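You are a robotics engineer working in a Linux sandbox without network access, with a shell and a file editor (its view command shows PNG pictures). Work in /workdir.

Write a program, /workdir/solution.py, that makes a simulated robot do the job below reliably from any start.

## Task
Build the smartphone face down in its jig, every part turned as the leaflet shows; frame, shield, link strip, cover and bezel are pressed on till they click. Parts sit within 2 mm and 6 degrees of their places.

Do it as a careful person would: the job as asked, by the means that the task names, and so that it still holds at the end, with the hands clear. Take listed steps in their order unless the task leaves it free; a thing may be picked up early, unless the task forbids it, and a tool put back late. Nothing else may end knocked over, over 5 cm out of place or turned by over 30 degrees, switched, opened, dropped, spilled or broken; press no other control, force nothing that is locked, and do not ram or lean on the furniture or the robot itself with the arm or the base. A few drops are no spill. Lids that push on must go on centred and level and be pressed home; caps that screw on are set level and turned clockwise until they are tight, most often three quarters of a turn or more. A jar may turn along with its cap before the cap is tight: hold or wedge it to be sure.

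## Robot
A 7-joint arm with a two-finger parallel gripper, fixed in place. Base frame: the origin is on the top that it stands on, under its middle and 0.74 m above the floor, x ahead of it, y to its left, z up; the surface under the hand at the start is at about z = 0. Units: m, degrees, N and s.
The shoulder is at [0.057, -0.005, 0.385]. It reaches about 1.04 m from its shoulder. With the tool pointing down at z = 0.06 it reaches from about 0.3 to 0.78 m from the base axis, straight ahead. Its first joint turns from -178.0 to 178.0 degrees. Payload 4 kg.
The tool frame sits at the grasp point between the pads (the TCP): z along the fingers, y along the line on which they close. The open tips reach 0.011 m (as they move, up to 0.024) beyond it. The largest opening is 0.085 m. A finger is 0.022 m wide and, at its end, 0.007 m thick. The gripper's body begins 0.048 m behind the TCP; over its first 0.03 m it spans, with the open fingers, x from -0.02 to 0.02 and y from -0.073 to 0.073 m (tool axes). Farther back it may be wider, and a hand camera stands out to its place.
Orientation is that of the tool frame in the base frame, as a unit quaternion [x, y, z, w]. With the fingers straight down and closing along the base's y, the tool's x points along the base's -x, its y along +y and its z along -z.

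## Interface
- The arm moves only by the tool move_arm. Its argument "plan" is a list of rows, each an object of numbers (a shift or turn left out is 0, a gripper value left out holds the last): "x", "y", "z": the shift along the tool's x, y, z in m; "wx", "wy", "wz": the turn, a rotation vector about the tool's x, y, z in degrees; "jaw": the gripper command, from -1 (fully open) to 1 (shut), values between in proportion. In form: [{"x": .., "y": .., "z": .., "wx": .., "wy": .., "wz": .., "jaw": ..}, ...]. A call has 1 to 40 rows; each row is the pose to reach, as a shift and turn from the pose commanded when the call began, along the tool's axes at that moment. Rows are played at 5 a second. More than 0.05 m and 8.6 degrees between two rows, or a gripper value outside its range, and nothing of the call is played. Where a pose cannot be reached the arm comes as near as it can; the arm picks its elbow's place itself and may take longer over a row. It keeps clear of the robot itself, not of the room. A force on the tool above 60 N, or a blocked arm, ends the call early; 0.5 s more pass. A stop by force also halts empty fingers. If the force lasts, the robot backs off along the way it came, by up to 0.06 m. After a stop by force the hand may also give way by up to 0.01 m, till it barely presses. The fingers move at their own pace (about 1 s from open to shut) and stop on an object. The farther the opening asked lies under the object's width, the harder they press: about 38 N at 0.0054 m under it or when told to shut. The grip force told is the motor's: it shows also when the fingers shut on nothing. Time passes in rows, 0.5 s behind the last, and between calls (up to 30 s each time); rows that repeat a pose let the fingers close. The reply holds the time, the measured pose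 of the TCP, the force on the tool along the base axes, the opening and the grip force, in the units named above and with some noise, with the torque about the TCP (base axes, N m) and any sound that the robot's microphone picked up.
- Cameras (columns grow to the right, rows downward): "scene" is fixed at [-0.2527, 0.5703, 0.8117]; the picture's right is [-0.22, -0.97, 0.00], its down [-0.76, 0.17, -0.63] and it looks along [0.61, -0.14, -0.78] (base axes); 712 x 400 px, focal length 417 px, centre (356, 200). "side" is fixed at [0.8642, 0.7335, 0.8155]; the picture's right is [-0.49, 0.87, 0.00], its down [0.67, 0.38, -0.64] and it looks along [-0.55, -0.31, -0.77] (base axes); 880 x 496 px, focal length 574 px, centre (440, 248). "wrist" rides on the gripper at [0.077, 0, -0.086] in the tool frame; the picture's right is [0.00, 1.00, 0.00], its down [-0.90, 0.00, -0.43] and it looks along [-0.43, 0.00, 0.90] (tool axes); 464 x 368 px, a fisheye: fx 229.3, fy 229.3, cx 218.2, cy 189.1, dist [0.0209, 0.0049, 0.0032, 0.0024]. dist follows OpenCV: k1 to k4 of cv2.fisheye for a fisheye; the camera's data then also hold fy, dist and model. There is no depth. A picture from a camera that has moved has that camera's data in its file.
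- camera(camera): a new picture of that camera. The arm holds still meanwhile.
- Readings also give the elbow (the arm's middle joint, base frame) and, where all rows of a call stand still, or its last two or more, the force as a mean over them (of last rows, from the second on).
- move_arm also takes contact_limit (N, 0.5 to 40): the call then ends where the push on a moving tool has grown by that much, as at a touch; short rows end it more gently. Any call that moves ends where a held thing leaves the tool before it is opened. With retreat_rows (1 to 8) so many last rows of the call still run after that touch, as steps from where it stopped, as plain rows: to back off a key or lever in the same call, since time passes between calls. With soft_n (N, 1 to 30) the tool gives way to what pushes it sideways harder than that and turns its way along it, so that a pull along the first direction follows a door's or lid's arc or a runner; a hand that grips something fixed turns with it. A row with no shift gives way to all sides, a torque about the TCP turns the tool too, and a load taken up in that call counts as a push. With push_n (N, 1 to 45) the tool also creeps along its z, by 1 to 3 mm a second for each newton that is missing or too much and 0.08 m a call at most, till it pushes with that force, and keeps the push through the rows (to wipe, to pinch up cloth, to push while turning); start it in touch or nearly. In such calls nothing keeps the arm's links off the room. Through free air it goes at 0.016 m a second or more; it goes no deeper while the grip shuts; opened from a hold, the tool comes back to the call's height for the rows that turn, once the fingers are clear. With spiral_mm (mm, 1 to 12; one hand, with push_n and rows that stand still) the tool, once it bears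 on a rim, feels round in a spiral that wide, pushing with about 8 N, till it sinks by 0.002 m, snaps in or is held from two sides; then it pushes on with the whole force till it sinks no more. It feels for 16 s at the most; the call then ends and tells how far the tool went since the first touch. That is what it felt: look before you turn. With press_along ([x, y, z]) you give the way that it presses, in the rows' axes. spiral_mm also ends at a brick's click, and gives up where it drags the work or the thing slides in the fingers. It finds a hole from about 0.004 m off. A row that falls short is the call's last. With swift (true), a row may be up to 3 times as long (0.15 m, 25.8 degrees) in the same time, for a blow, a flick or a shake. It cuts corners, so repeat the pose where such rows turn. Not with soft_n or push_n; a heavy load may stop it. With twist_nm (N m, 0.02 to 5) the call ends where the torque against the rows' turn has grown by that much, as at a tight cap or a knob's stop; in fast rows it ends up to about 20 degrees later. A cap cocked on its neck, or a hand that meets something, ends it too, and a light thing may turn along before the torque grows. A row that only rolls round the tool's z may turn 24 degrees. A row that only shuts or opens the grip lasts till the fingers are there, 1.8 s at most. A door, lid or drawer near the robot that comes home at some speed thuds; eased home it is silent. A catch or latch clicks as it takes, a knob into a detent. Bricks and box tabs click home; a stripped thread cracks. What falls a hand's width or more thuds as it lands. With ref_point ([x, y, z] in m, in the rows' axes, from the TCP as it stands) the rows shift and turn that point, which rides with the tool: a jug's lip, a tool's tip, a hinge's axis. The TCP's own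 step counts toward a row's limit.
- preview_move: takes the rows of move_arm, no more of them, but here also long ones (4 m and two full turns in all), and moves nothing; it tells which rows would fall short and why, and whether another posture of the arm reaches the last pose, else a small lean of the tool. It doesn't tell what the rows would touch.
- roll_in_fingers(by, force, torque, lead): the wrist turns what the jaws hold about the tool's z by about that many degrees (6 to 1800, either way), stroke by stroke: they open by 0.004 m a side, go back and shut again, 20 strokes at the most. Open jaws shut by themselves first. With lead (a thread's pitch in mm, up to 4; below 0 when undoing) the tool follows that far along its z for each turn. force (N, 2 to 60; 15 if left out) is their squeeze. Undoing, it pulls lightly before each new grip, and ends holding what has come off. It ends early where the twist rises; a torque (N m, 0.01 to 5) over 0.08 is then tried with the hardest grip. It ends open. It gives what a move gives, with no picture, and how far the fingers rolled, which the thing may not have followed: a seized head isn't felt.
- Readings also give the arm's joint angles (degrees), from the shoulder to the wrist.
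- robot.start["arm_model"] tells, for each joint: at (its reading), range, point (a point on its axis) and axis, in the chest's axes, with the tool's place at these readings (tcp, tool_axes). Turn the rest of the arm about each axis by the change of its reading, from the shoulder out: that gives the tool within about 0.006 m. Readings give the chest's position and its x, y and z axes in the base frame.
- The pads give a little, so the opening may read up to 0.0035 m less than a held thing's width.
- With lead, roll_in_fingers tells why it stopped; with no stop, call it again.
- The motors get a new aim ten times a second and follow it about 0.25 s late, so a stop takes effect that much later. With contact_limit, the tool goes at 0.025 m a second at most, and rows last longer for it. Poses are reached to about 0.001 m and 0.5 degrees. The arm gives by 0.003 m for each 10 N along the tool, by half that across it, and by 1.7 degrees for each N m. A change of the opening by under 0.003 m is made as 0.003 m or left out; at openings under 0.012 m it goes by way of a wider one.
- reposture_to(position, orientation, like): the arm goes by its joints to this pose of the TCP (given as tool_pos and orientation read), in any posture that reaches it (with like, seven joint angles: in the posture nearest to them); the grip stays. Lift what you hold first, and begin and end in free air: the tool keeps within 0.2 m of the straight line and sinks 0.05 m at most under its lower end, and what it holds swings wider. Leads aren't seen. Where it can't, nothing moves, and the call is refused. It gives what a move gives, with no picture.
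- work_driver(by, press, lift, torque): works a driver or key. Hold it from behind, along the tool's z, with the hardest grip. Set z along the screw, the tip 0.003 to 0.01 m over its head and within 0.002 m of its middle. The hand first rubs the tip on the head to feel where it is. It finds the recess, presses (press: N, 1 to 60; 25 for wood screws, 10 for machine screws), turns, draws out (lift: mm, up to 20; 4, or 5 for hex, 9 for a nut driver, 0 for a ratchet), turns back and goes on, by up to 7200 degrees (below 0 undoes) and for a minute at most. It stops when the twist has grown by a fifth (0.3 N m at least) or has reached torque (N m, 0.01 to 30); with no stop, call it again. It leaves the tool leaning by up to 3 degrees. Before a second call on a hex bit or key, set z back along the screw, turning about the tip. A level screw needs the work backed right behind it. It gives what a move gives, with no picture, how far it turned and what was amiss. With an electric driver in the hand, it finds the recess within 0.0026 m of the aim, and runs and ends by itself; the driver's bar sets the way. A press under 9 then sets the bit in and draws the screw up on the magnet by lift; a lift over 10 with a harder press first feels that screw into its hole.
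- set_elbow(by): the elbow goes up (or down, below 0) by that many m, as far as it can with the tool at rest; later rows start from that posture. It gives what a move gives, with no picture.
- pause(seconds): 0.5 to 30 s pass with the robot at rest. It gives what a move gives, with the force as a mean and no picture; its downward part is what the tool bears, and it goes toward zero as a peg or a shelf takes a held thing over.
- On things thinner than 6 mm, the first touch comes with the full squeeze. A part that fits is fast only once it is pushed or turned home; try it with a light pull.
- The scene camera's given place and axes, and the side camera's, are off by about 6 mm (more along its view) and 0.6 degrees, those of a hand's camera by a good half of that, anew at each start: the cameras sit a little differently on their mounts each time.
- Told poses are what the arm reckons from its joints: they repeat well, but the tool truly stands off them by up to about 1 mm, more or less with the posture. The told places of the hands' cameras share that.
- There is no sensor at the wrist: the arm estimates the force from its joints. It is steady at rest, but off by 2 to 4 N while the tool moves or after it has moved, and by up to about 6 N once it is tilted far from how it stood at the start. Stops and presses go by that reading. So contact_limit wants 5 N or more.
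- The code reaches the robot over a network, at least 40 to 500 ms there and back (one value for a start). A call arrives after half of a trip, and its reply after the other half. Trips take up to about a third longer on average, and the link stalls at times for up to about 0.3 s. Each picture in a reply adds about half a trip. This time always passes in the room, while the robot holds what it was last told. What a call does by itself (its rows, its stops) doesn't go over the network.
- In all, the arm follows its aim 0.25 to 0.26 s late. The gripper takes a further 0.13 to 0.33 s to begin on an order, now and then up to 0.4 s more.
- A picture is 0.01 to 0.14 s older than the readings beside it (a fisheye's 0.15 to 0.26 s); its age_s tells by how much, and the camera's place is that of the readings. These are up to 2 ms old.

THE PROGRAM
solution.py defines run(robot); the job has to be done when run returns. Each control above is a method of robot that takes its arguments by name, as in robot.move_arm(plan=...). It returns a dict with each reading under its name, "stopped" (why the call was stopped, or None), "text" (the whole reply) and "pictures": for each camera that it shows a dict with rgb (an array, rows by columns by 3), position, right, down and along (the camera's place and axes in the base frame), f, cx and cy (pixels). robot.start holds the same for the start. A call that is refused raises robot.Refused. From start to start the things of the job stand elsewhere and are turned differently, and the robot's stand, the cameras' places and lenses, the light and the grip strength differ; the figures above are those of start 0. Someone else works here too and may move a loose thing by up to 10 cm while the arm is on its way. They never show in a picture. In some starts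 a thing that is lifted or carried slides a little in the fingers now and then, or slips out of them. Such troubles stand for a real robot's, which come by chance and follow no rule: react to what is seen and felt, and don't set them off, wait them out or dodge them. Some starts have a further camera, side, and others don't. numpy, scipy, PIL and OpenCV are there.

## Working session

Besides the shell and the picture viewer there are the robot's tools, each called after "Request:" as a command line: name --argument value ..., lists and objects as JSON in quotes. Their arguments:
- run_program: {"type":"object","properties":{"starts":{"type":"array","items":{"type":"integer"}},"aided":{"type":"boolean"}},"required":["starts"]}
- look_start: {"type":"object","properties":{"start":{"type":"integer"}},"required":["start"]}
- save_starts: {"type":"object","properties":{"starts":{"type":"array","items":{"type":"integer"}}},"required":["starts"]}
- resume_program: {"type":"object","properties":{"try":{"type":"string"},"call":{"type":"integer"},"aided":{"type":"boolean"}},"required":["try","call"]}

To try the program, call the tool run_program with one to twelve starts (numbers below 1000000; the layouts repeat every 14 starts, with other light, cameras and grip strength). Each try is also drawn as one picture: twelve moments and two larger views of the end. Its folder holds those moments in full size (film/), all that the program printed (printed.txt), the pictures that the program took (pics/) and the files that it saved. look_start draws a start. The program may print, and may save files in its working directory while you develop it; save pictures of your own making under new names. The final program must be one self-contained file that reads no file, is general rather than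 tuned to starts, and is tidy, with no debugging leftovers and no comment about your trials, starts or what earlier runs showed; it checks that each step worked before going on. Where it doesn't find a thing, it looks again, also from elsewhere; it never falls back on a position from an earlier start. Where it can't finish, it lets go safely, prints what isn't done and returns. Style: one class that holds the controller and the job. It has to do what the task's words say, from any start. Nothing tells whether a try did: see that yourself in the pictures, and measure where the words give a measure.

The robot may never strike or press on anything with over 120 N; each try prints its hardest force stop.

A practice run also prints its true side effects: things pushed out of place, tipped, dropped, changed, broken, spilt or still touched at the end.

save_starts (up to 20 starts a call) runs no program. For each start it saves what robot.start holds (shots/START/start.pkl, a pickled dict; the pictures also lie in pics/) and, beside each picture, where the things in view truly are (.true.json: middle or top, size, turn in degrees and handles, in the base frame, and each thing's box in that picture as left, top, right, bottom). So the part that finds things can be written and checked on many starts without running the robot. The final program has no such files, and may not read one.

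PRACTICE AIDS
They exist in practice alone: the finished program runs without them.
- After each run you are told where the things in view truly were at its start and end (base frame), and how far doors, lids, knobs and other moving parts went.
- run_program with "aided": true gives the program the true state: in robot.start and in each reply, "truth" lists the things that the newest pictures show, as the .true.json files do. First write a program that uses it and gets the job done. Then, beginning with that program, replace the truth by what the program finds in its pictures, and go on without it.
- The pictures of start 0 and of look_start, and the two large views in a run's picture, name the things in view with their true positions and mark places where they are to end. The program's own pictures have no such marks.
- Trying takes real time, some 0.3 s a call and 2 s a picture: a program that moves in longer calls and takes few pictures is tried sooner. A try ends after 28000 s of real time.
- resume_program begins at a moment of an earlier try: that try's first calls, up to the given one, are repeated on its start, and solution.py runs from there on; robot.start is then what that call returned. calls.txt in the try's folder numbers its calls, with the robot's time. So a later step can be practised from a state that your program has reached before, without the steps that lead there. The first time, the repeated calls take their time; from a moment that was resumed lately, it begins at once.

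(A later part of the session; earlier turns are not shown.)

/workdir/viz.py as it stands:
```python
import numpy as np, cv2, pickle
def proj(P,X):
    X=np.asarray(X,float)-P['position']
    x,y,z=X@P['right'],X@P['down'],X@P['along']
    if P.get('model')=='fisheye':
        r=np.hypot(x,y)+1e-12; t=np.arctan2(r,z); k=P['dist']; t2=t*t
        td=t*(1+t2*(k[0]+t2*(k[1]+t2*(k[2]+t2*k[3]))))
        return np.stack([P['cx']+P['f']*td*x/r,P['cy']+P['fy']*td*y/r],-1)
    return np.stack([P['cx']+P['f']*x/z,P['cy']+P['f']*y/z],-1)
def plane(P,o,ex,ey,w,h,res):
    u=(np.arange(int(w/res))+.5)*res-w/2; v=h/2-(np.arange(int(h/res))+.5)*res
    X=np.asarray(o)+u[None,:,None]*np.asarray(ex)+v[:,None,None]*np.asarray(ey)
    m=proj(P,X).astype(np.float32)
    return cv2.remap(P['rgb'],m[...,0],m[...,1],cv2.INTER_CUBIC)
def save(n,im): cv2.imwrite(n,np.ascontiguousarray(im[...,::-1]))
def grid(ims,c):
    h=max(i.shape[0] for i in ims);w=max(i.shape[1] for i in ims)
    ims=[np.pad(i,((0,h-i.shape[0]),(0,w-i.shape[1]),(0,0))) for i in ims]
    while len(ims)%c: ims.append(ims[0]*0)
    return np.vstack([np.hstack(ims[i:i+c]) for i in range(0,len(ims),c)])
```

```bash
cd /workdir; python3 - <<'EOF'
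import pickle,glob,os,json,numpy as np
from scipy.spatial.transform import Rotation as Rot
o=pickle.load(open('runs/005_start0/jig0.pkl','rb')); print({k:v for k,v in o.items() if k not in('pictures','truth')}, o['pictures']['wrist'].keys())
for f in sorted(glob.glob('runs/005_start0/*.pkl'),key=os.path.getmtime):
    P=pickle.load(open(f,'rb'))['pictures']['wrist']
    print(os.path.basename(f),P['position'],round(np.degrees(np.arctan2(-P['right'][0],P['right'][1])),1))
def load(s):
    T={}
    for c in ['scene','wrist','side']:
        for t in json.load(open(f'shots/{s}/pics/000_{c}.true.json'))['things']: T[t['name']]=t
    return T
for s in (17,22,25,30,33):
    A,B=load(s),load(s%14)
    for n in A:
        if n in B and (A[n]['centre']!=B[n]['centre'] or A[n]['yaw']!=B[n]['yaw']): print(s,n,A[n]['centre'],B[n]['centre'],A[n]['yaw'],B[n]['yaw'])
EOF
```

```text
{'stopped': None, 'text': 'taken', 'taken': ''} dict_keys(['position', 'right', 'down', 'along', 'f', 'cx', 'cy', 'fy', 'dist', 'model', 'age_s', 'rgb'])
jig0.pkl [0.2619 0.3553 0.2267] -0.2
jig1.pkl [0.3024 0.3546 0.1365] -0.2
jig2.pkl [0.3388 0.4318 0.2264] -90.0
jig3.pkl [0.3388 0.3917 0.1363] -90.0
jig4.pkl [0.4161 0.3548 0.2269] -180.0
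jig5.pkl [0.3759 0.3546 0.1367] -180.0
jig6.pkl [0.3387 0.4317 0.2273] -90.2
jig7.pkl [0.3392 0.3919 0.1368] -90.2
jig8.pkl [0.2628 0.3549 0.227 ] -0.2
jig9.pkl [0.3026 0.3544 0.1362] -0.1
jig10.pkl [0.3011 0.2883 0.2264] 59.9
jig11.pkl [0.3207 0.3231 0.1364] 59.9
battery0.pkl [0.386  0.49   0.1167] 59.9
battery1.pkl [0.3951 0.4734 0.1169] 86.3
display0.pkl [0.3914 0.4818 0.1265] 86.3
display1.pkl [0.3747 0.4995 0.1259] -3.5
ear0.pkl [0.2826 0.46   0.1292] -3.5
ear1.pkl [0.2977 0.4427 0.1294] 86.1
silver0.pkl [0.2716 0.5184 0.1299] 86.4
silver1.pkl [0.2555 0.5364 0.1295] -3.7
motor0.pkl [0.22   0.5852 0.1295] -3.7
motor1.pkl [0.2365 0.5678 0.1299] 86.3
board0.pkl [0.189  0.4824 0.1293] 86.3
board1.pkl [0.173  0.5002 0.1297] -3.6
shield0.pkl [0.1442 0.5587 0.1296] -3.7
shield1.pkl [0.1598 0.5414 0.1295] 86.4
strip0.pkl [0.2038 0.6163 0.1261] 86.3
strip1.pkl [0.1883 0.6343 0.1265] -3.5
frame0.pkl [0.4454 0.1101 0.1305] -3.4
frame1.pkl [0.5537 0.434  0.1295] -30.0
frame2.pkl [0.6051 0.4477 0.1302] -120.4
frame3.pkl [0.6214 0.4032 0.1302] 160.0
cover0.pkl [0.7218 0.3332 0.1299] 160.0
cover1.pkl [0.697  0.4018 0.1296] -120.0
cover2.pkl [0.6196 0.381  0.1297] -30.0
17 display panel [0.679, -0.176, 0.013] [0.68, -0.176, 0.013] -79.0 -79.0
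17 teal phone cover [0.775, -0.336, 0.009] [0.775, -0.335, 0.009] 148.0 148.0
17 camera bezel [0.402, 0.006, 0.013] [0.402, 0.007, 0.013] 135.0 135.0
22 black loudspeaker [0.343, 0.188, 0.014] [0.343, 0.187, 0.014] 135.0 135.0
22 blue parts tray [0.692, -0.138, 0.006] [0.336, 0.194, 0.007] 140.0 135.0
25 black loudspeaker [0.336, 0.136, 0.014] [0.336, 0.137, 0.014] 131.0 131.0
25 phone frame [0.723, -0.199, 0.015] [0.723, -0.198, 0.015] -45.0 -45.0
25 blue parts tray [0.704, -0.181, 0.006] [0.329, 0.144, 0.007] 148.0 131.0
30 silver camera [0.447, 0.099, 0.015] [0.447, 0.1, 0.015] 140.0 140.0
30 phone frame [0.822, -0.282, 0.015] [0.823, -0.282, 0.015] 149.0 149.0
30 teal phone cover [0.855, -0.34, 0.009] [0.856, -0.34, 0.009] 149.0 149.0
33 display panel [0.869, -0.303, 0.015] [0.869, -0.302, 0.015] -179.0 -179.0
33 vibration motor [0.417, 0.13, 0.014] [0.417, 0.131, 0.014] 137.0 137.0
33 flat phone battery [0.396, 0.232, 0.01] [0.395, 0.232, 0.01] -79.0 -79.0
33 copper shield [0.313, 0.058, 0.012] [0.312, 0.059, 0.012] 137.0 137.0
```

```bash
cd /workdir; python3 - <<'EOF'
from viz import *
ims=[cv2.resize(pickle.load(open(f'runs/005_start0/{n}.pkl','rb'))['pictures']['wrist']['rgb'],None,fx=1.7,fy=1.7,interpolation=cv2.INTER_CUBIC) for n in ('jig1','jig3','frame1','cover2')]
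save('tmp/a.png',grid(ims,2))
EOF
```

```text
(no output)
```

View /workdir/tmp/a.png

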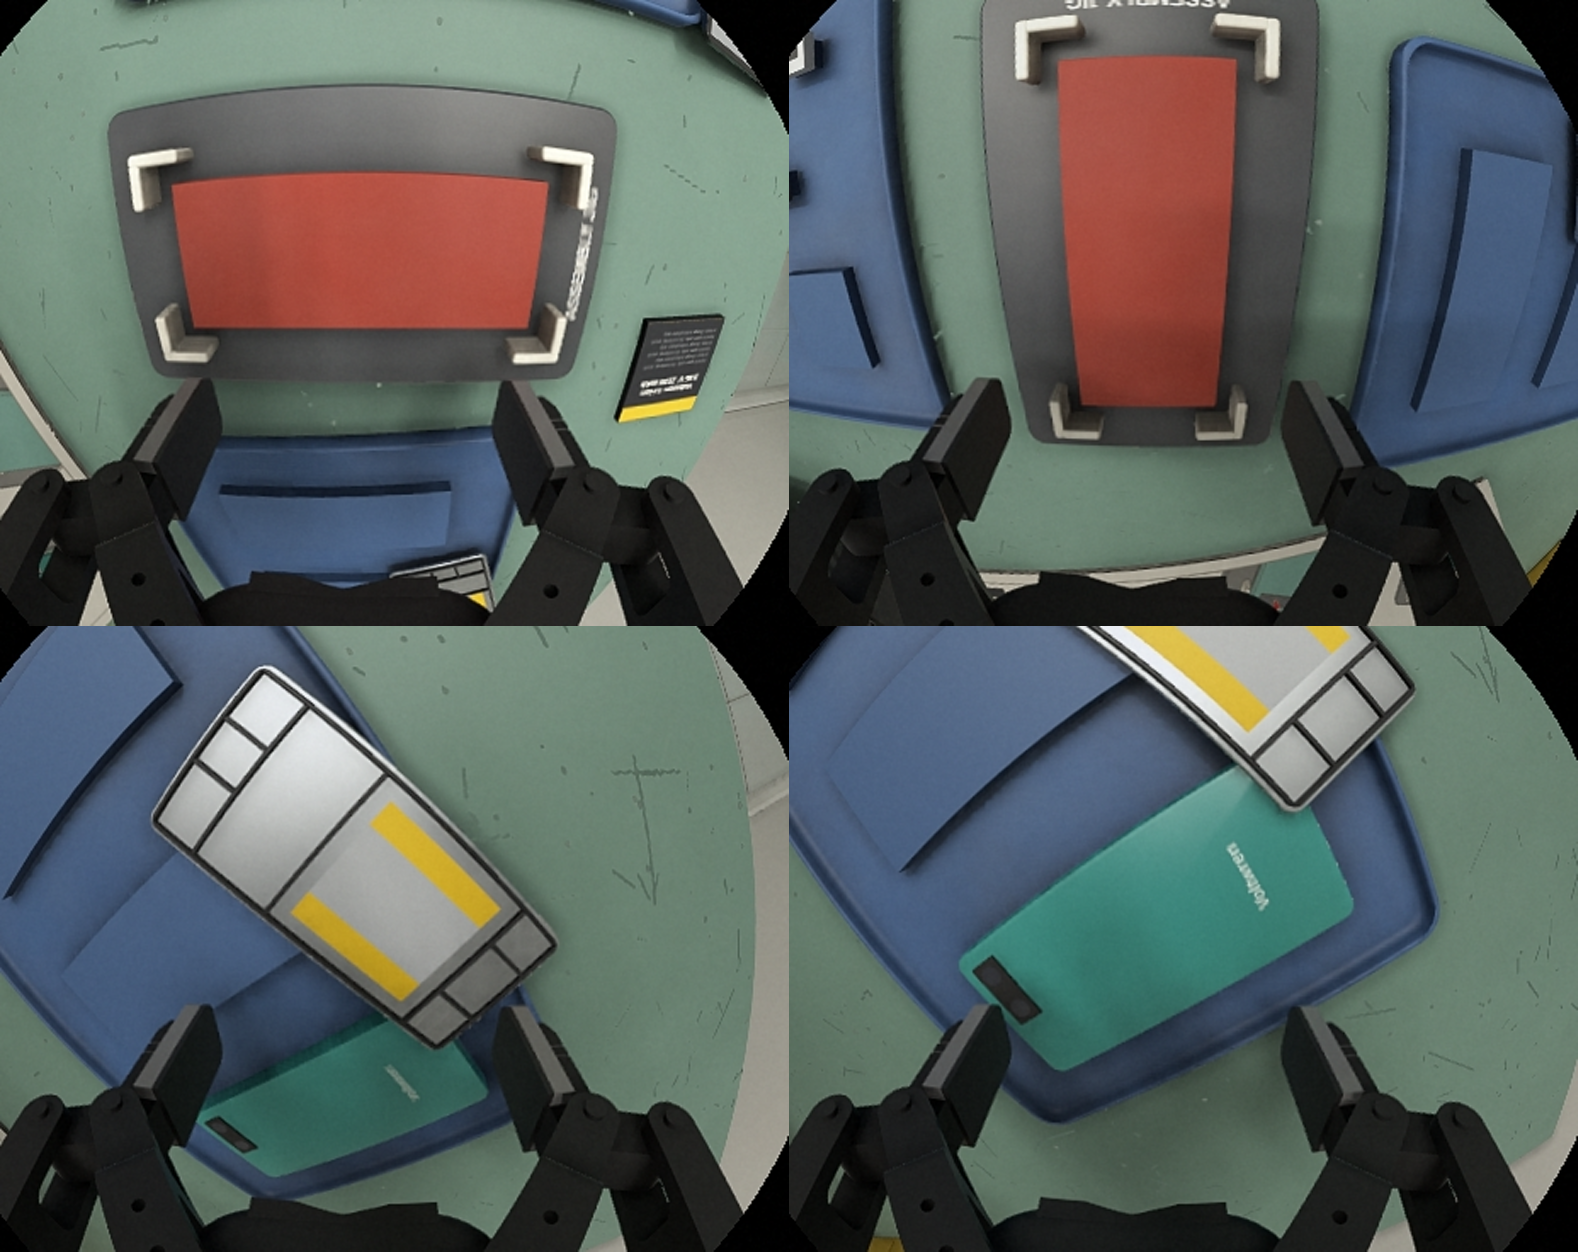

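```bash
cd /workdir; cat > lib1.py <<'EOF'
import numpy as np, cv2, pickle
from scipy.spatial.transform import Rotation as Rot
def rot(v): return cv2.Rodrigues(np.asarray(v,float))[0]
def down(yaw):
    c,s=np.cos(np.radians(yaw)),np.sin(np.radians(yaw))
    return np.array([[-c,-s,0],[-s,c,0],[0,0,-1.]])
class Arm:
    def __init__(s, robot, start=None):
        s.r=robot; st=start or robot.start; s.last=st
        m=st['arm_model']; c=np.array(st['chest position'])
        s.q0=np.radians(m['at']); s.pt=np.array(m['point'])+c; s.ax=np.array(m['axis']); s.ax/=np.linalg.norm(s.ax,axis=1)[:,None]
        s.tcp=np.array(m['tcp'])+c; s.R0=np.array(m['tool_axes']).T; s.rng=np.radians(m['range'])
        s.read(st)
    def read(s,o):
        s.last=o; s.p=np.array(o['tool_pos']); s.R=Rot.from_quat(o['orientation']).as_matrix(); s.q=np.radians(o['joint angles']); return o
    def fk(s,q):
        R=np.eye(3);t=np.zeros(3);P=[];A=[]
        for i in range(7):
            P.append(R@s.pt[i]+t);A.append(R@s.ax[i])
            Ri=rot(s.ax[i]*(q[i]-s.q0[i])); t=t+R@(s.pt[i]-Ri@s.pt[i]); R=R@Ri
        return R@s.tcp+t,R@s.R0,np.array(P),np.array(A)
    def ik(s,p,R):
        a=np.arctan2(p[1],p[0]-0.06); yaw=np.arctan2(R[0,1]*-1,R[1,1])
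        q=np.array([a,0.6,0,1.6,0,0.9,yaw-a+np.pi]); free=[0,1,3,4,5,6]
        for it in range(60):
            pp,RR,P,A=s.fk(q); e=np.r_[p-pp,0.3*cv2.Rodrigues(R@RR.T)[0].ravel()]
            if np.linalg.norm(e)<1e-5: break
            J=np.c_[np.cross(A,pp-P),0.3*A].T[:,free]
            d=J.T@np.linalg.solve(J@J.T+1e-5*np.eye(6),e); q[free]+=d*min(1,0.4/np.abs(d).max()); q[3]=max(q[3],0.05)
        q=(q+np.pi)%(2*np.pi)-np.pi
        if np.linalg.norm(e)>1e-3 or (q<s.rng[:,0]+0.02).any() or (q>s.rng[:,1]-0.02).any(): return None
        return q
    def post(s,p,R):
        q=s.ik(np.array(p,float),R)
        if q is None: print('no ik',p); return None
        return s.read(s.r.reposture_to(position=list(map(float,p)),orientation=Rot.from_matrix(R).as_quat().tolist(),like=np.degrees(q).tolist()))
    def go(s,p,R=None,jaw=None,step=0.045,hold=1,**kw):
        R=s.R if R is None else R
        d=s.R.T@(np.array(p)-s.p); w=Rot.from_matrix(s.R.T@R).as_rotvec(degrees=True)
        n=int(max(1,np.ceil(np.linalg.norm(d)/step),np.ceil(np.linalg.norm(w)/8)))
        rows=[dict(zip(('x','y','z','wx','wy','wz'),map(float,np.r_[d,w]*(i+1)/n))) for i in range(n)]
        rows+= [dict(rows[-1]) for _ in range(hold)]
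        if jaw is not None: rows[0]['jaw']=jaw
        o=s.read(s.r.move_arm(plan=rows,**kw))
        if o['stopped']: print('STOP',o['stopped'])
        return o
    def jaw(s,j):
        return s.read(s.r.move_arm(plan=[{'jaw':j}]))
    def pic(s,name,cam='wrist'):
        o=s.r.camera(camera=cam); o=dict(s.last,pictures=o['pictures'],truth=o.get('truth'))
        pickle.dump(o,open(f'{name}.pkl','wb'))
        return o
EOF
cat > body.py <<'EOF'
def run(robot):
    a=Arm(robot)
    a.go([0.42,0.3,0.36],down(0))
    def view(name,tgt,yaw,h,tilt=0,off=0.045):
        R=down(yaw)@Rot.from_euler('y',-tilt,degrees=True).as_matrix()
        p=np.array(tgt)-down(yaw)[:,0]*off+[0,0,h]
        if a.p[2]<0.09: a.go(np.r_[a.p[:2],0.1],hold=0)
        o=a.post(np.r_[p[:2],max(p[2],0.1)],R)
        if o is None: return
        e0=a.p-np.r_[p[:2],max(p[2],0.1)]
        o=a.go(p,R,hold=2)
        print(name,o['t'],np.round(e0*1e3,1),np.round((a.p-p)*1e3,1),o['joint angles'],o['force'])
        a.pic(name)
    k=0
    for yaw in (-10,-100,-190,-280):
        for h,off in ((0.1,0.0),(0.025,0.04)):
            view(f'jig{k}',[0.34,0.355,0.02],yaw,h,0,off); k+=1
    things={'battery':[0.395,0.505,0.005],'display':[0.196,0.511,0.015],'ear':[0.185,0.415,0.018],'silver':[0.11,0.42,0.018],'motor':[0.05,0.41,0.018],'board':[0.105,0.32,0.018],'shield':[0.04,0.33,0.018],'strip':[-0.008,0.403,0.015]}
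    for n,t in things.items():
        for j,yaw in enumerate((0,-90,180)):
            view(f'{n}{j}',t,yaw,0.018,0,0.06)
    for n,t in {'frame':[0.586,0.417,0.019],'cover':[0.668,0.354,0.019]}.items():
        for j,yaw in enumerate((-30,-120,-200,-290)):
            view(f'{n}{j}',t,yaw,0.025,0,0.04 if n=='frame' else 0.02)
    a.go(np.r_[a.p[:2],0.1],hold=0)
    a.post([0.34,0.355,0.1],down(-90))
    for j in (-0.5,0,0.3,0.6,0.8,1):
        o=a.jaw(j); print(j,o['t'],o['width'],o['gripper_force']); a.pic(f'jaw{j}')
    for d in (0.0002,0.0002,0.0002,0.0005,0.0005,-0.0002,-0.0002,-0.0005,-0.001,0.002):
        p0=a.p.copy(); a.go(a.p+[d,0,0],hold=1); print(d*1e3,np.round((a.p-p0)*1e3,2))
    print(a.last['text'])
EOF
cat lib1.py body.py > solution.py; python3 - <<'EOF'
from lib1 import *
for s in (0,3):
    a=Arm(None,pickle.load(open(f'shots/{s}/start.pkl','rb')))
    for yaw in (0,-90,90,180):
        q=a.ik(np.array([0.34,0.355,0.1]),down(yaw)); print(None if q is None else np.degrees(q).round(1))
    print(a.fk(np.zeros(7)))
EOF
```

```text
[ 51.6  44.9   0.  105.5   0.   29.6 128.4]
[ 51.6  44.9   0.  105.5   0.   29.6  38.4]
[  51.6   44.9    0.   105.5    0.    29.6 -141.6]
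[ 51.6  44.9   0.  105.5   0.   29.6 -51.6]
(array([6.01874181e-02, 1.34212829e-03, 1.42932996e+00]), array([[-1.00000257e+00, -3.95323266e-05,  5.43533453e-05],
       [ 4.10628963e-05, -1.00000153e+00,  6.98026837e-06],
       [ 5.57030953e-05,  9.53241014e-06,  1.00000185e+00]]), array([[ 6.01000000e-02,  1.00000000e-04,  2.56300000e-01],
       [ 6.01231726e-02, -5.23380381e-03,  3.84600000e-01],
       [ 6.00549907e-02, -1.16185196e-02,  5.94971031e-01],
       [ 5.99803706e-02, -5.29892288e-03,  8.05369979e-01],
       [ 5.99937845e-02,  1.06760205e-03,  1.01382018e+00],
       [ 6.00055966e-02,  1.25366402e-03,  1.11982950e+00],
       [ 6.01213758e-02,  1.41333624e-03,  1.28722953e+00]]), array([[ 0.00000000e+00,  0.00000000e+00,  1.00000000e+00],
       [ 5.37863714e-05,  9.99999999e-01,  0.00000000e+00],
       [ 5.72407329e-05,  9.17677249e-06, -9.99999998e-01],
       [-8.39181839e-06,  9.99999997e-01,  8.14947006e-05],
       [-2.75590914e-05,  7.38848653e-05, -9.99999997e-01],
       [-1.93854107e-06,  9.99999999e-01,  5.39364713e-05],
       [-5.43532448e-05, -6.98025546e-06, -9.99999998e-01]]))
[ 51.6  44.9   0.  105.6  -0.   29.6 128.4]
[ 51.6  44.9   0.  105.5  -0.   29.6  38.4]
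[  51.6   44.9    0.   105.6   -0.    29.6 -141.6]
[ 51.6  44.9   0.  105.5  -0.   29.6 -51.6]
(array([0.05992195, 0.00147211, 1.42947954]), array([[-1.00000147e+00, -3.04797620e-04, -1.08966156e-04],
       [ 3.01224912e-04, -1.00000224e+00,  2.19632481e-05],
       [-1.09812532e-04,  2.26100023e-05,  1.00000364e+00]]), array([[ 6.00000000e-02,  1.00000000e-04,  2.56500000e-01],
       [ 6.00117975e-02, -5.26002433e-03,  3.84800000e-01],
       [ 6.00169738e-02, -1.16761892e-02,  5.95218732e-01],
       [ 5.99451491e-02, -5.26946650e-03,  8.05598053e-01],
       [ 5.99042520e-02,  1.11711000e-03,  1.01407287e+00],
       [ 5.98934716e-02,  1.23114434e-03,  1.11997848e+00],
       [ 5.98960265e-02,  1.47078441e-03,  1.28747908e+00]]), array([[ 0.00000000e+00,  0.00000000e+00,  1.00000000e+00],
       [ 6.75949617e-05,  9.99999998e-01,  0.00000000e+00],
       [-9.42429489e-05,  4.84632770e-06, -9.99999996e-01],
       [ 1.44006992e-04,  9.99999990e-01,  1.51431533e-05],
       [ 8.70938878e-05,  1.07804531e-05, -9.99999996e-01],
       [ 2.00669065e-04,  9.99999979e-01,  2.97078042e-05],
       [ 1.08965758e-04, -2.19631679e-05, -9.99999994e-01]]))
```

Request:
run_program --starts '[0]'

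```text
start 0: the program ran to its end; ended at 387 s after 180 calls; force stops 0; side effects: none; picture: runs/006_start0/film.png
truly, at the start (base frame, m): display panel middle [0.196, 0.511, 0.007], turned -97.0 degrees; black loudspeaker middle [0.11, 0.375, 0.014], turned 180.0 degrees; blue charging board middle [0.056, 0.375, 0.013], turned 180.0 degrees; vibration motor middle [0.06, 0.437, 0.014], turned 180.0 degrees; green main board middle [0.105, 0.313, 0.014], turned 180.0 degrees; white earpiece middle [0.208, 0.437, 0.014], turned 180.0 degrees; gold camera middle [0.158, 0.437, 0.014], turned 180.0 degrees; silver camera middle [0.11, 0.437, 0.015], turned 180.0 degrees; flat phone battery middle [0.395, 0.505, 0.002], turned -87.0 degrees; phone frame middle [0.586, 0.417, 0.014], turned 108.0 degrees; copper shield middle [0.032, 0.313, 0.012], turned 180.0 degrees; orange link strip middle [-0.008, 0.403, 0.012], turned 180.0 degrees; teal phone cover middle [0.668, 0.354, 0.009], turned -176.0 degrees; camera bezel middle [0.18, 0.389, 0.013], turned 180.0 degrees; smartphone leaflet middle [0.384, 0.065, 0.133], turned -166.0 degrees; blue parts tray middle [0.576, 0.348, 0.006], turned -176.0 degrees
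truly, at the end (base frame, m): display panel middle [0.196, 0.511, 0.007], turned -97.0 degrees; black loudspeaker middle [0.11, 0.375, 0.014], turned 180.0 degrees; blue charging board middle [0.056, 0.375, 0.013], turned 180.0 degrees; vibration motor middle [0.06, 0.437, 0.014], turned 180.0 degrees; green main board middle [0.105, 0.313, 0.014], turned 180.0 degrees; white earpiece middle [0.208, 0.437, 0.014], turned 180.0 degrees; gold camera middle [0.158, 0.437, 0.014], turned 180.0 degrees; silver camera middle [0.11, 0.437, 0.015], turned 180.0 degrees; flat phone battery middle [0.395, 0.505, 0.002], turned -87.0 degrees; phone frame middle [0.586, 0.417, 0.014], turned 108.0 degrees; copper shield middle [0.032, 0.313, 0.012], turned 180.0 degrees; orange link strip middle [-0.008, 0.403, 0.012], turned 180.0 degrees; teal phone cover middle [0.668, 0.354, 0.009], turned -176.0 degrees; camera bezel middle [0.18, 0.389, 0.013], turned 180.0 degrees; phone jig middle [0.34, 0.355, 0.013], turned 180.0 degrees; blue parts tray middle [0.576, 0.348, 0.006], turned -176.0 degrees
 49.2, 0.5, 127.6, -1.1, 3.1, 109.4] [0.4, 0.2, -2.1]
board1 211.7 [ 0.2 -0.2 -0.4] [-0.1  0.   0.7] [80.5, 50.0, 0.3, 140.6, -0.4, -10.5, 9.8] [0.4, -0.2, -1.2]
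board2 220.1 [ 0.1 -0.3 -0.3] [-0.4  0.2 -0.1] [91.9, 49.2, -0.4, 130.6, -2.3, 0.0, -89.8] [0.4, 1.4, -0.7]
shield0 232.8 [-0.5 -0.2  0.1] [ 0.7 -0.6 -0.1] [82.4, 49.3, -0.4, 128.2, 5.5, 2.7, 92.0] [-0.8, 0.6, -1.4]
shield1 241.1 [ 0.3 -0.2 -0.3] [-0.2 -0.1 -0.2] [93.6, 50.0, -0.5, 139.4, -2.5, -9.2, -1.3] [0.9, 0.7, -2.5]
shield2 249.5 [-0.  -0.1 -0.1] [ 0.5 -0.4 -0.2] [103.0, 49.4, 0.0, 127.0, -4.3, 3.7, -98.7] [1.6, -0.1, -1.1]
strip0 262.2 [-0.6  0.   0.1] [ 0.4 -0.5 -0.6] [89.5, 51.5, -1.8, 114.9, 5.8, 13.8, 83.9] [-0.9, 1.9, -1.2]
strip1 270.5 [ 0.4  0.5 -0.3] [-0.2 -1.2  0.3] [101.1, 49.9, 0.0, 125.1, 0.0, 5.1, -10.9] [0.2, 1.3, -1.7]
strip2 278.6 [-0.3 -0.2 -0.1] [0.2 0.2 0.1] [108.5, 52.0, 1.3, 111.2, -2.6, 16.8, -104.8] [-0.8, 0.2, -1.1]
frame0 293.2 [-0.1  0.1 -0.2] [ 0.2 -0.7  0. ] [35.1, 74.8, -0.4, 42.0, 0.8, 63.2, 114.4] [0.6, -0.5, -1.5]
frame1 301.1 [0.4 0.1 0.1] [-0.5 -0.3  0.2] [37.1, 67.0, 0.4, 61.5, -0.6, 51.5, 23.4] [0.5, 1.4, -1.5]
frame2 308.7 [-0.2 -0.2 -0.4] [0.8 0.  0.3] [41.9, 69.3, 1.6, 55.6, -1.6, 55.2, -60.6] [0.7, 0.1, -1.2]
frame3 316.5 [-0.5  0.   0.1] [ 0.6  0.4 -0.2] [40.3, 78.6, 1.4, 32.8, -1.4, 68.5, -149.8] [-0.4, -1.0, 0.0]
cover0 333.4 [ 0.3  0.  -0.2] [-0.2 -0.2  0.2] [28.1, 80.9, -2.8, 27.4, 2.7, 71.9, 120.9] [0.0, 0.4, -0.7]
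cover1 341.3 [ 0.3 -0.5  0.1] [ 0.   0.1 -0.1] [29.5, 74.9, 0.5, 41.8, -0.4, 63.5, 30.7] [1.1, 0.0, -0.5]
cover2 348.9 [ 0.1  0.2 -0.3] [-0.2 -0.3 -0.2] [31.5, 75.5, 0.5, 40.4, -0.6, 64.1, -51.1] [-0.3, 0.4, -0.9]
cover3 356.7 [-0.4 -0.3 -0.8] [ 0.3 -0.2  0.9] [31.6, 82.1, 2.5, 24.1, -2.6, 73.8, -140.5] [0.0, 0.3, -1.0]
-0.5 369.4 0.0644 0.1
0 371.0 0.0423 0.1
0.3 372.4 0.0304 0.1
0.6 373.7 0.0171 0.1
0.8 375.1 0.0084 0.1
1 376.4 0.0 30.2
0.2 [0. 0. 0.]
0.2 [0. 0. 0.]
0.2 [0. 0. 0.]
0.5 [0.6 0.4 0. ]
0.5 [0.9 0.  0.1]
-0.2 [-0.1  0.  -0.1]
-0.2 [-1.   0.   0.2]
-0.5 [0.  0.1 0. ]
-1.0 [-0.9  0.  -0.1]
2.0 [1.8 0.  0.3]
t: 386.6
tool_pos: [0.3417, 0.355, 0.0999]
orientation: [0.706, 0.708, 0.001, 0.001]
force: [-0.5, 0.6, -0.8]
moment: [-0.29, 0.09, -0.17]
width: 0.0
gripper_force: 30.6
joint angles: [51.1, 45.0, -0.5, 105.4, 0.8, 29.6, 38.0]
elbow: [0.2512, 0.2279, 0.683]
joints allow a turn about the tool's z of: [270.0, -190.0]
chest position: [0.0001, 0.0001, 0.3846]
chest axes: [[1.0, 0.0, 0.0], [0.0, 1.0, 0.0], [0.0, 0.0, 1.0]]
```

```bash
cd /workdir; python3 - <<'EOF'
from viz import *
L=lambda n:pickle.load(open(f'runs/006_start0/{n}.pkl','rb'))['pictures']['wrist']
ex,ey=np.array([-1,0,0.]),np.array([0,-1,0.])
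items=[('ear',[0.208,0.437,0.017]),('ear',[0.158,0.437,0.018]),('ear',[0.18,0.389,0.015]),('silver',[0.11,0.437,0.018]),('silver',[0.11,0.375,0.017]),('motor',[0.06,0.437,0.017]),('motor',[0.056,0.375,0.016]),('shield',[0.032,0.313,0.014])]
ims=[plane(L(f'{n}{j}'),c,ex,ey,0.04,0.034,0.00018) for j in range(3) for n,c in items]
top=grid(ims,8)
ims=[plane(L(f'board{j}'),[0.105,0.313,0.015],ex,ey,0.066,0.04,0.00012) for j in range(3)]
mid=grid(ims,3)
ims=[plane(L(f'strip{j}'),[-0.008,0.403,0.013],-ey,ex,0.09,0.03,0.00016) for j in range(3)]
bot=grid(ims,3)
W=top.shape[1]
pad=lambda i:np.pad(i,((0,0),(0,W-i.shape[1]),(0,0)))
save('tmp/a.png',np.vstack([top,pad(mid),pad(bot)]))
EOF
```

```text
(no output)
```

View /workdir/tmp/a.png

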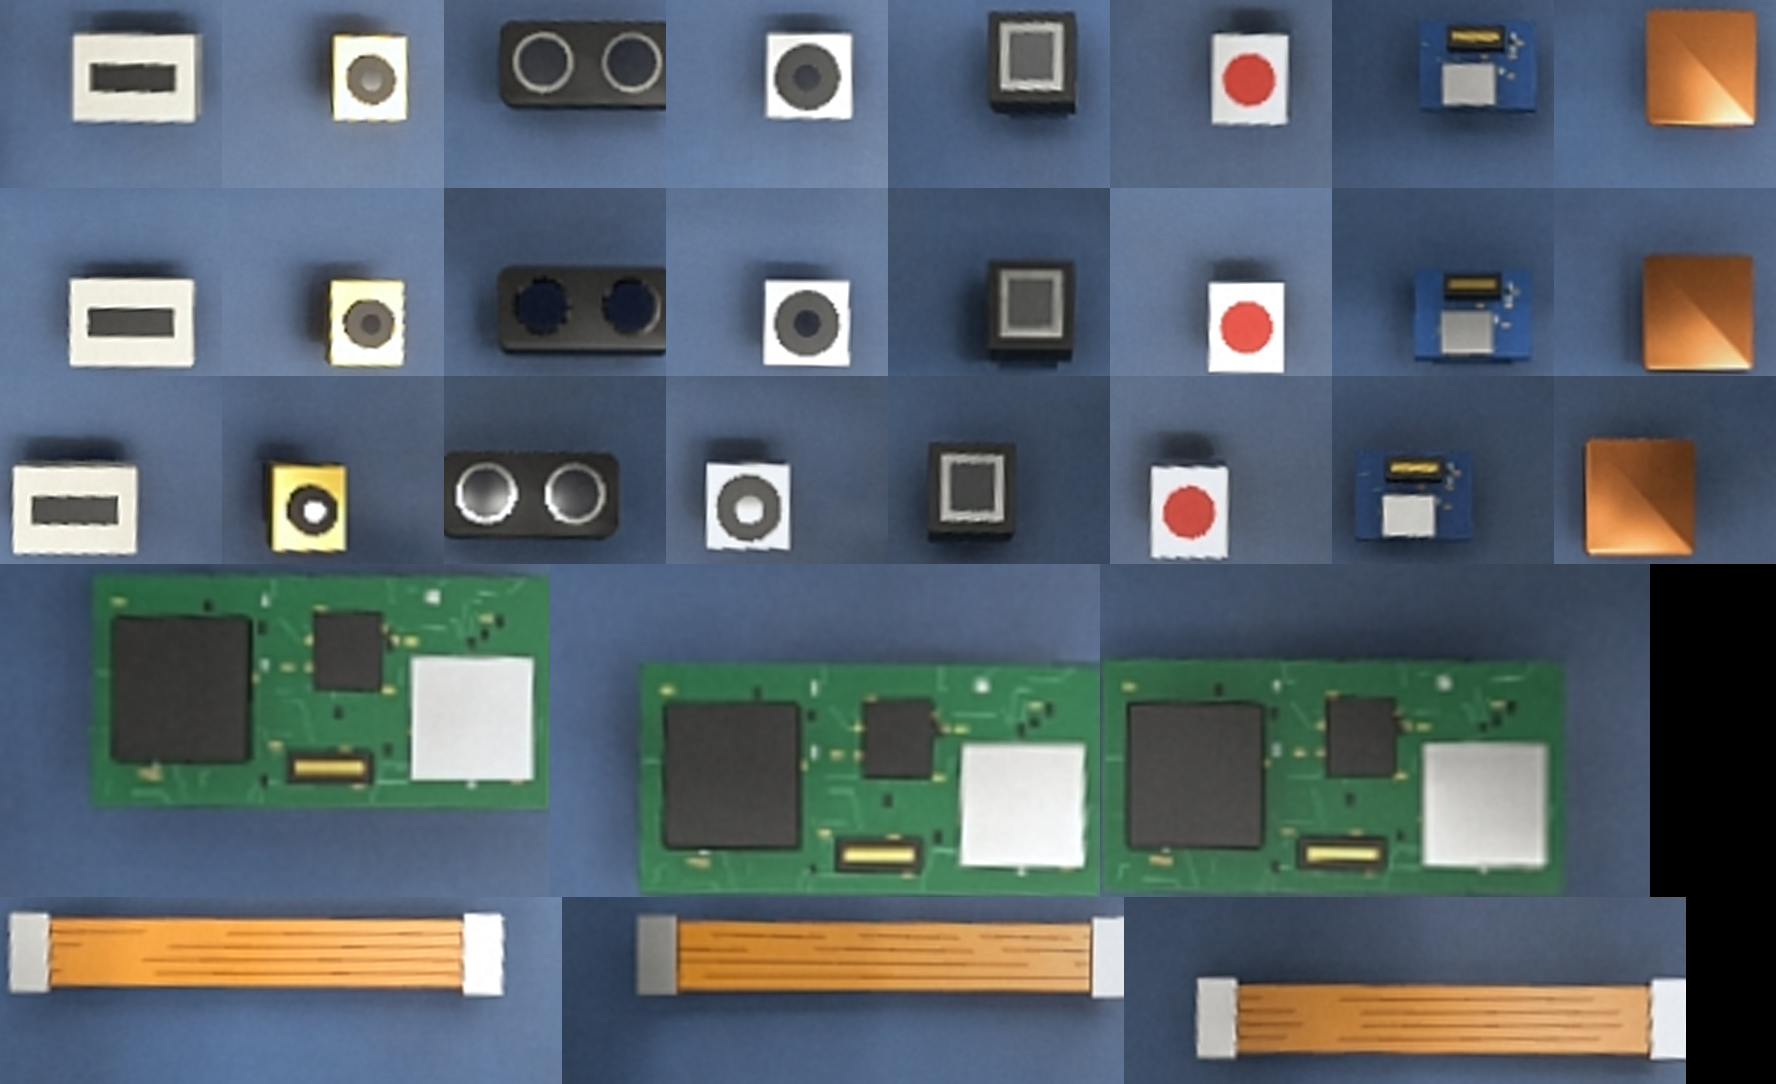

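```bash
cd /workdir; cat > cal0.py <<'EOF'
from viz import *
from scipy.optimize import least_squares
from scipy.ndimage import map_coordinates
from scipy.spatial.transform import Rotation as Rot
def L(n,run='006_start0'): return pickle.load(open(f'runs/{run}/{n}.pkl','rb'))['pictures']['wrist']
def corr(P,c):
    C=np.c_[P['right'],P['down'],P['along']]
    Q=dict(P); Q['position']=P['position']+C@c[:3]; C2=C@Rot.from_rotvec(c[3:6]).as_matrix()
    Q['right'],Q['down'],Q['along']=C2.T
    if len(c)>6: Q['f']=P['f']*(1+c[6]);Q['fy']=P['fy']*(1+c[6]);Q['cx']=P['cx']+c[7];Q['cy']=P['cy']+c[8]
    return Q
def rect(cx,cy,w,h,z,n=30,m=0.1):
    t=np.linspace(-.5+m,.5-m,n); o=np.ones(n)
    X=np.r_[np.c_[t*w,o*h/2],np.c_[t*w,-o*h/2],np.c_[o*w/2,t*h],np.c_[-o*w/2,t*h]]+[cx,cy]
    T=np.r_[np.tile([1,0,0],(2*n,1)),np.tile([0,1,0],(2*n,1))]
    return np.c_[X,np.full(4*n,z)],T
def match(P,F,X,T,rng):
    u=proj(P,X);t=proj(P,X+T*1e-4)-u;t/=np.linalg.norm(t,axis=1)[:,None];n=np.c_[t[:,1],-t[:,0]]
    s=np.arange(-rng,rng+.01,.1); pts=u[:,None]+n[:,None]*s[None,:,None]
    v=map_coordinates(F,[pts[...,1],pts[...,0]],order=3,mode='nearest')
    g=np.abs(v[:,10:]-v[:,:-10]); k=g.argmax(1)
    ok=(g.max(1)>15)&(u[:,0]>3)&(u[:,0]<460)&(u[:,1]>3)&(u[:,1]<365)
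    return u+n*s[5:-5][k][:,None],n,ok
if __name__=='__main__':
  V=[L(f'jig{k}') for k in range(8)]
  F=[(P['rgb'][...,0].astype(float)-P['rgb'][...,1]) for P in V]
  for free in (0,1):
    x=np.r_[np.zeros(9),0.34,0.355,0.046,0.11,0.016]
    for rng in (22,10,4,2,2):
        M=[match(corr(P,x[:9]),f,*rect(*x[9:],m=0.2 if rng>5 else 0.05),rng) for P,f in zip(V,F)]
        def res(x):
            X,_=rect(*x[9:],m=0.2 if rng>5 else 0.05)
            return np.concatenate([(((proj(corr(P,x[:9]),X)-m[0])*m[1]).sum(1))[m[2]] for P,m in zip(V,M)]+[x[6:9]*(1e-3 if free and rng<5 else 1e3)*np.array([100,1,1])])
        r=least_squares(res,x,loss='soft_l1',f_scale=0.3,x_scale='jac'); x=r.x
    print(np.round(x[:3]*1e3,2),np.degrees(x[3:6]).round(2),x[6:9].round(4),np.round(x[9:]*1e3,2),np.sqrt(np.mean(r.fun**2)),np.median(abs(r.fun)))
    np.save(f'cal{free}.npy',x[:9])
EOF
python3 cal0.py
```

```text
[ 4.38 -8.7  29.52] [-0.67  0.31 -0.26] [ 0. -0. -0.] [339.95 355.85  48.29 112.41  -3.93] 0.26148712927499046 0.1962905059663131
[  4.33 -11.52  35.44] [ 0.23  0.22 -0.25] [-2.300e-03 -4.383e-01 -3.766e+00] [339.95 355.86  48.34 112.6  -10.23] 0.25566773395675924 0.10744978736311463
```

```bash
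cd /workdir; cat > cal1.py <<'EOF'
from cal0 import *
V=[(L(f'jig{k}'),0) for k in range(8)]+[(L(f'ear{k}'),1) for k in range(3)]+[(L(f'motor{k}'),2) for k in range(3)]
F=[(P['rgb'][...,0].astype(float)-(P['rgb'][...,1] if o==0 else 0)) for P,o in V]
def geo(x,o,m):
    if o==0: return rect(*x[9:14],m=m)
    if o==1: return rect(*x[14:18],0.017,m=m,n=10)
    return rect(*x[18:22],0.017,m=m,n=10)
for free in (0,1):
    x=np.r_[0.0044,0.004,0.003,np.radians([-.67,.31,-.26]),np.zeros(3),0.34,0.355,0.048,0.112,0.018,0.208,0.437,0.021,0.015,0.06,0.437,0.013,0.015]
    for rng in (8,6,3,2,2):
        m=0.2 if rng>5 else 0.1
        M=[match(corr(P,x[:9]),f,*geo(x,o,m),rng) for (P,o),f in zip(V,F)]
        def res(x):
            return np.concatenate([(((proj(corr(P,x[:9]),geo(x,o,m)[0])-mm[0])*mm[1]).sum(1))[mm[2]] for (P,o),mm in zip(V,M)]+[x[6:9]*(1e-3 if free and rng<5 else 1e3)*np.array([100,1,1])])
        r=least_squares(res,x,loss='soft_l1',f_scale=0.3,x_scale='jac'); x=r.x
    print(np.round(x[:3]*1e3,2),np.degrees(x[3:6]).round(2),x[6:9].round(4),np.round(x[9:]*1e3,2),np.sqrt(np.mean(r.fun**2)),np.median(abs(r.fun)))
    np.save(f'cal{free}.npy',x[:9])
EOF
python3 cal1.py
```

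```text
[4.38 1.59 7.92] [-0.65  0.31 -0.25] [-0.  0. -0.] [339.94 355.79  48.3  112.43  19.95 207.62 437.72  20.72  14.61  59.49
 437.79  12.76  15.19] 0.291946702531611 0.19992634888719027
[4.44 1.69 8.02] [-0.09  0.8  -0.21] [-0.0049  2.0297 -2.2772] [339.95 355.8   48.45 112.85  20.13 207.73 437.89  20.83  14.71  59.53
 437.96  12.81  15.3 ] 0.289716540088202 0.19917300441260258
```

```bash
cd /workdir; cat > meas.py <<'EOF'
from cal0 import *
CAL=np.load('cal0.npy')[:6]
def V(n,run='006_start0'): return corr(L(n,run),CAL)
def ruled(im,w,h,res,step=0.005):
    im=im.copy();H,W=im.shape[:2]
    for k in np.arange(-30,31):
        x=int(round((k*step+w/2)/res-.5)); y=int(round((h/2-k*step)/res-.5)); l=10 if k%2==0 else 5
        if 0<=x<W:
            im[:l,x]=(255,0,255); im[-l:,x]=(255,0,255)
            if k%2==0: cv2.putText(im,str(int(round(k*step*1e3))),(x-8,22),0,0.35,(255,0,255))
        if 0<=y<H:
            im[y,:l]=(255,0,255); im[y,-l:]=(255,0,255)
            if k%2==0: cv2.putText(im,str(int(round(k*step*1e3))),(12,y+4),0,0.35,(255,0,255))
    return im
def top(P,p,R,z,w,h,res): return plane(P,np.asarray(p)+R[:,2]*z,R[:,0],R[:,1],w,h,res)
def Rz(d): return Rot.from_euler('z',d,degrees=True).as_matrix()
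def fitpose(Vs,p,R,rects,chan,rngs=(8,4,2,2),free=[0,1,2,3,4,5]):
    X=np.concatenate([r[0] for r in rects]);T=np.concatenate([r[1] for r in rects]); p=np.array(p,float)
    for rng in rngs:
        M=[match(P,P['rgb'].astype(float)@chan,X@R.T+p,T@R.T,rng) for P in Vs]
        def pose(y):
            x=np.zeros(6);x[free]=y; return p+x[:3],Rot.from_rotvec(x[3:]).as_matrix()@R
        def res(y):
            pp,RR=pose(y); return np.concatenate([((proj(P,X@RR.T+pp)-m[0])*m[1]).sum(1)[m[2]] for P,m in zip(Vs,M)])
        r=least_squares(res,np.zeros(len(free)),loss='cauchy',f_scale=max(0.5,rng/4),x_scale='jac'); p,R=pose(r.x)
    print(np.round(p*1e3,2),Rot.from_matrix(R).as_euler('ZYX',degrees=True).round(2),np.median(abs(r.fun)))
    return p,R
def edges(prof,x0,res,thr=12):
    prof=prof.astype(float); k=max(1,int(0.0003/res)); g=prof[2*k:]-prof[:-2*k]
    s=np.sign(g.sum(1)); g=np.linalg.norm(g,axis=1)
    return ' '.join(f"{(x0+(i+k+.5)*res)*1e3:.2f}({s[i]*g[i]:+.0f})" for i in range(2,len(g)-2) if g[i]>thr and g[i]==g[max(0,i-k):i+k+1].max())
def px(im,w,h,res,y0,y1,thr=12): return edges(im[int((h/2-y1*1e-3)/res):int((h/2-y0*1e-3)/res)].mean(0),-w/2,res,thr)
def py(im,w,h,res,x0,x1,thr=12): return edges(im[::-1,int((w/2+x0*1e-3)/res):int((w/2+x1*1e-3)/res)].mean(1),-h/2,res,thr)
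EOF
python3 - <<'EOF'
from meas import *
w,h,res=0.11,0.176,0.0002
ims=[top(V(f'jig{k}'),[0.33994,0.35579,0],Rz(180),0.026,w,h,res) for k in (1,5)]
for im in ims: print('jig x',px(im,w,h,res,54,60,20),'\n y',py(im,w,h,res,20,26,20))
out=[ruled(ims[0],w,h,res)]
Vs=[V(f'frame{k}') for k in range(4)]
p,R=fitpose(Vs,[0.586,0.4175,0.0143],Rz(108),[rect(0,0,0.058,0.124,0.0025)],np.ones(3)/3,(6,4,2,2))
w=0.076
ims=[top(P,p,R,0.0025,w,h,res) for P in Vs]
out+=[ruled(i,w,h,res) for i in ims]
save('tmp/a.png',np.hstack(out))
EOF
```

```text
jig x 30.50(+149) 34.30(-166) 47.90(+57) 
 y -74.90(-31) -70.50(+97) -69.70(-28) -68.30(-59) -67.30(+123) -63.70(-115) -53.50(+37) 52.10(-34) 55.70(+24) 62.90(+66) 66.70(-134) 72.10(+32)
jig x -34.50(+122) -30.50(-135) 30.30(+43) 34.10(-66) 40.70(+28) 
 y -72.90(-25) -67.50(+62) -64.30(-61) 63.50(+59) 66.90(-69) 74.50(+21)
[588.01 419.03   8.9 ] [107.81   1.19   1.38] 0.34310607813843164
```

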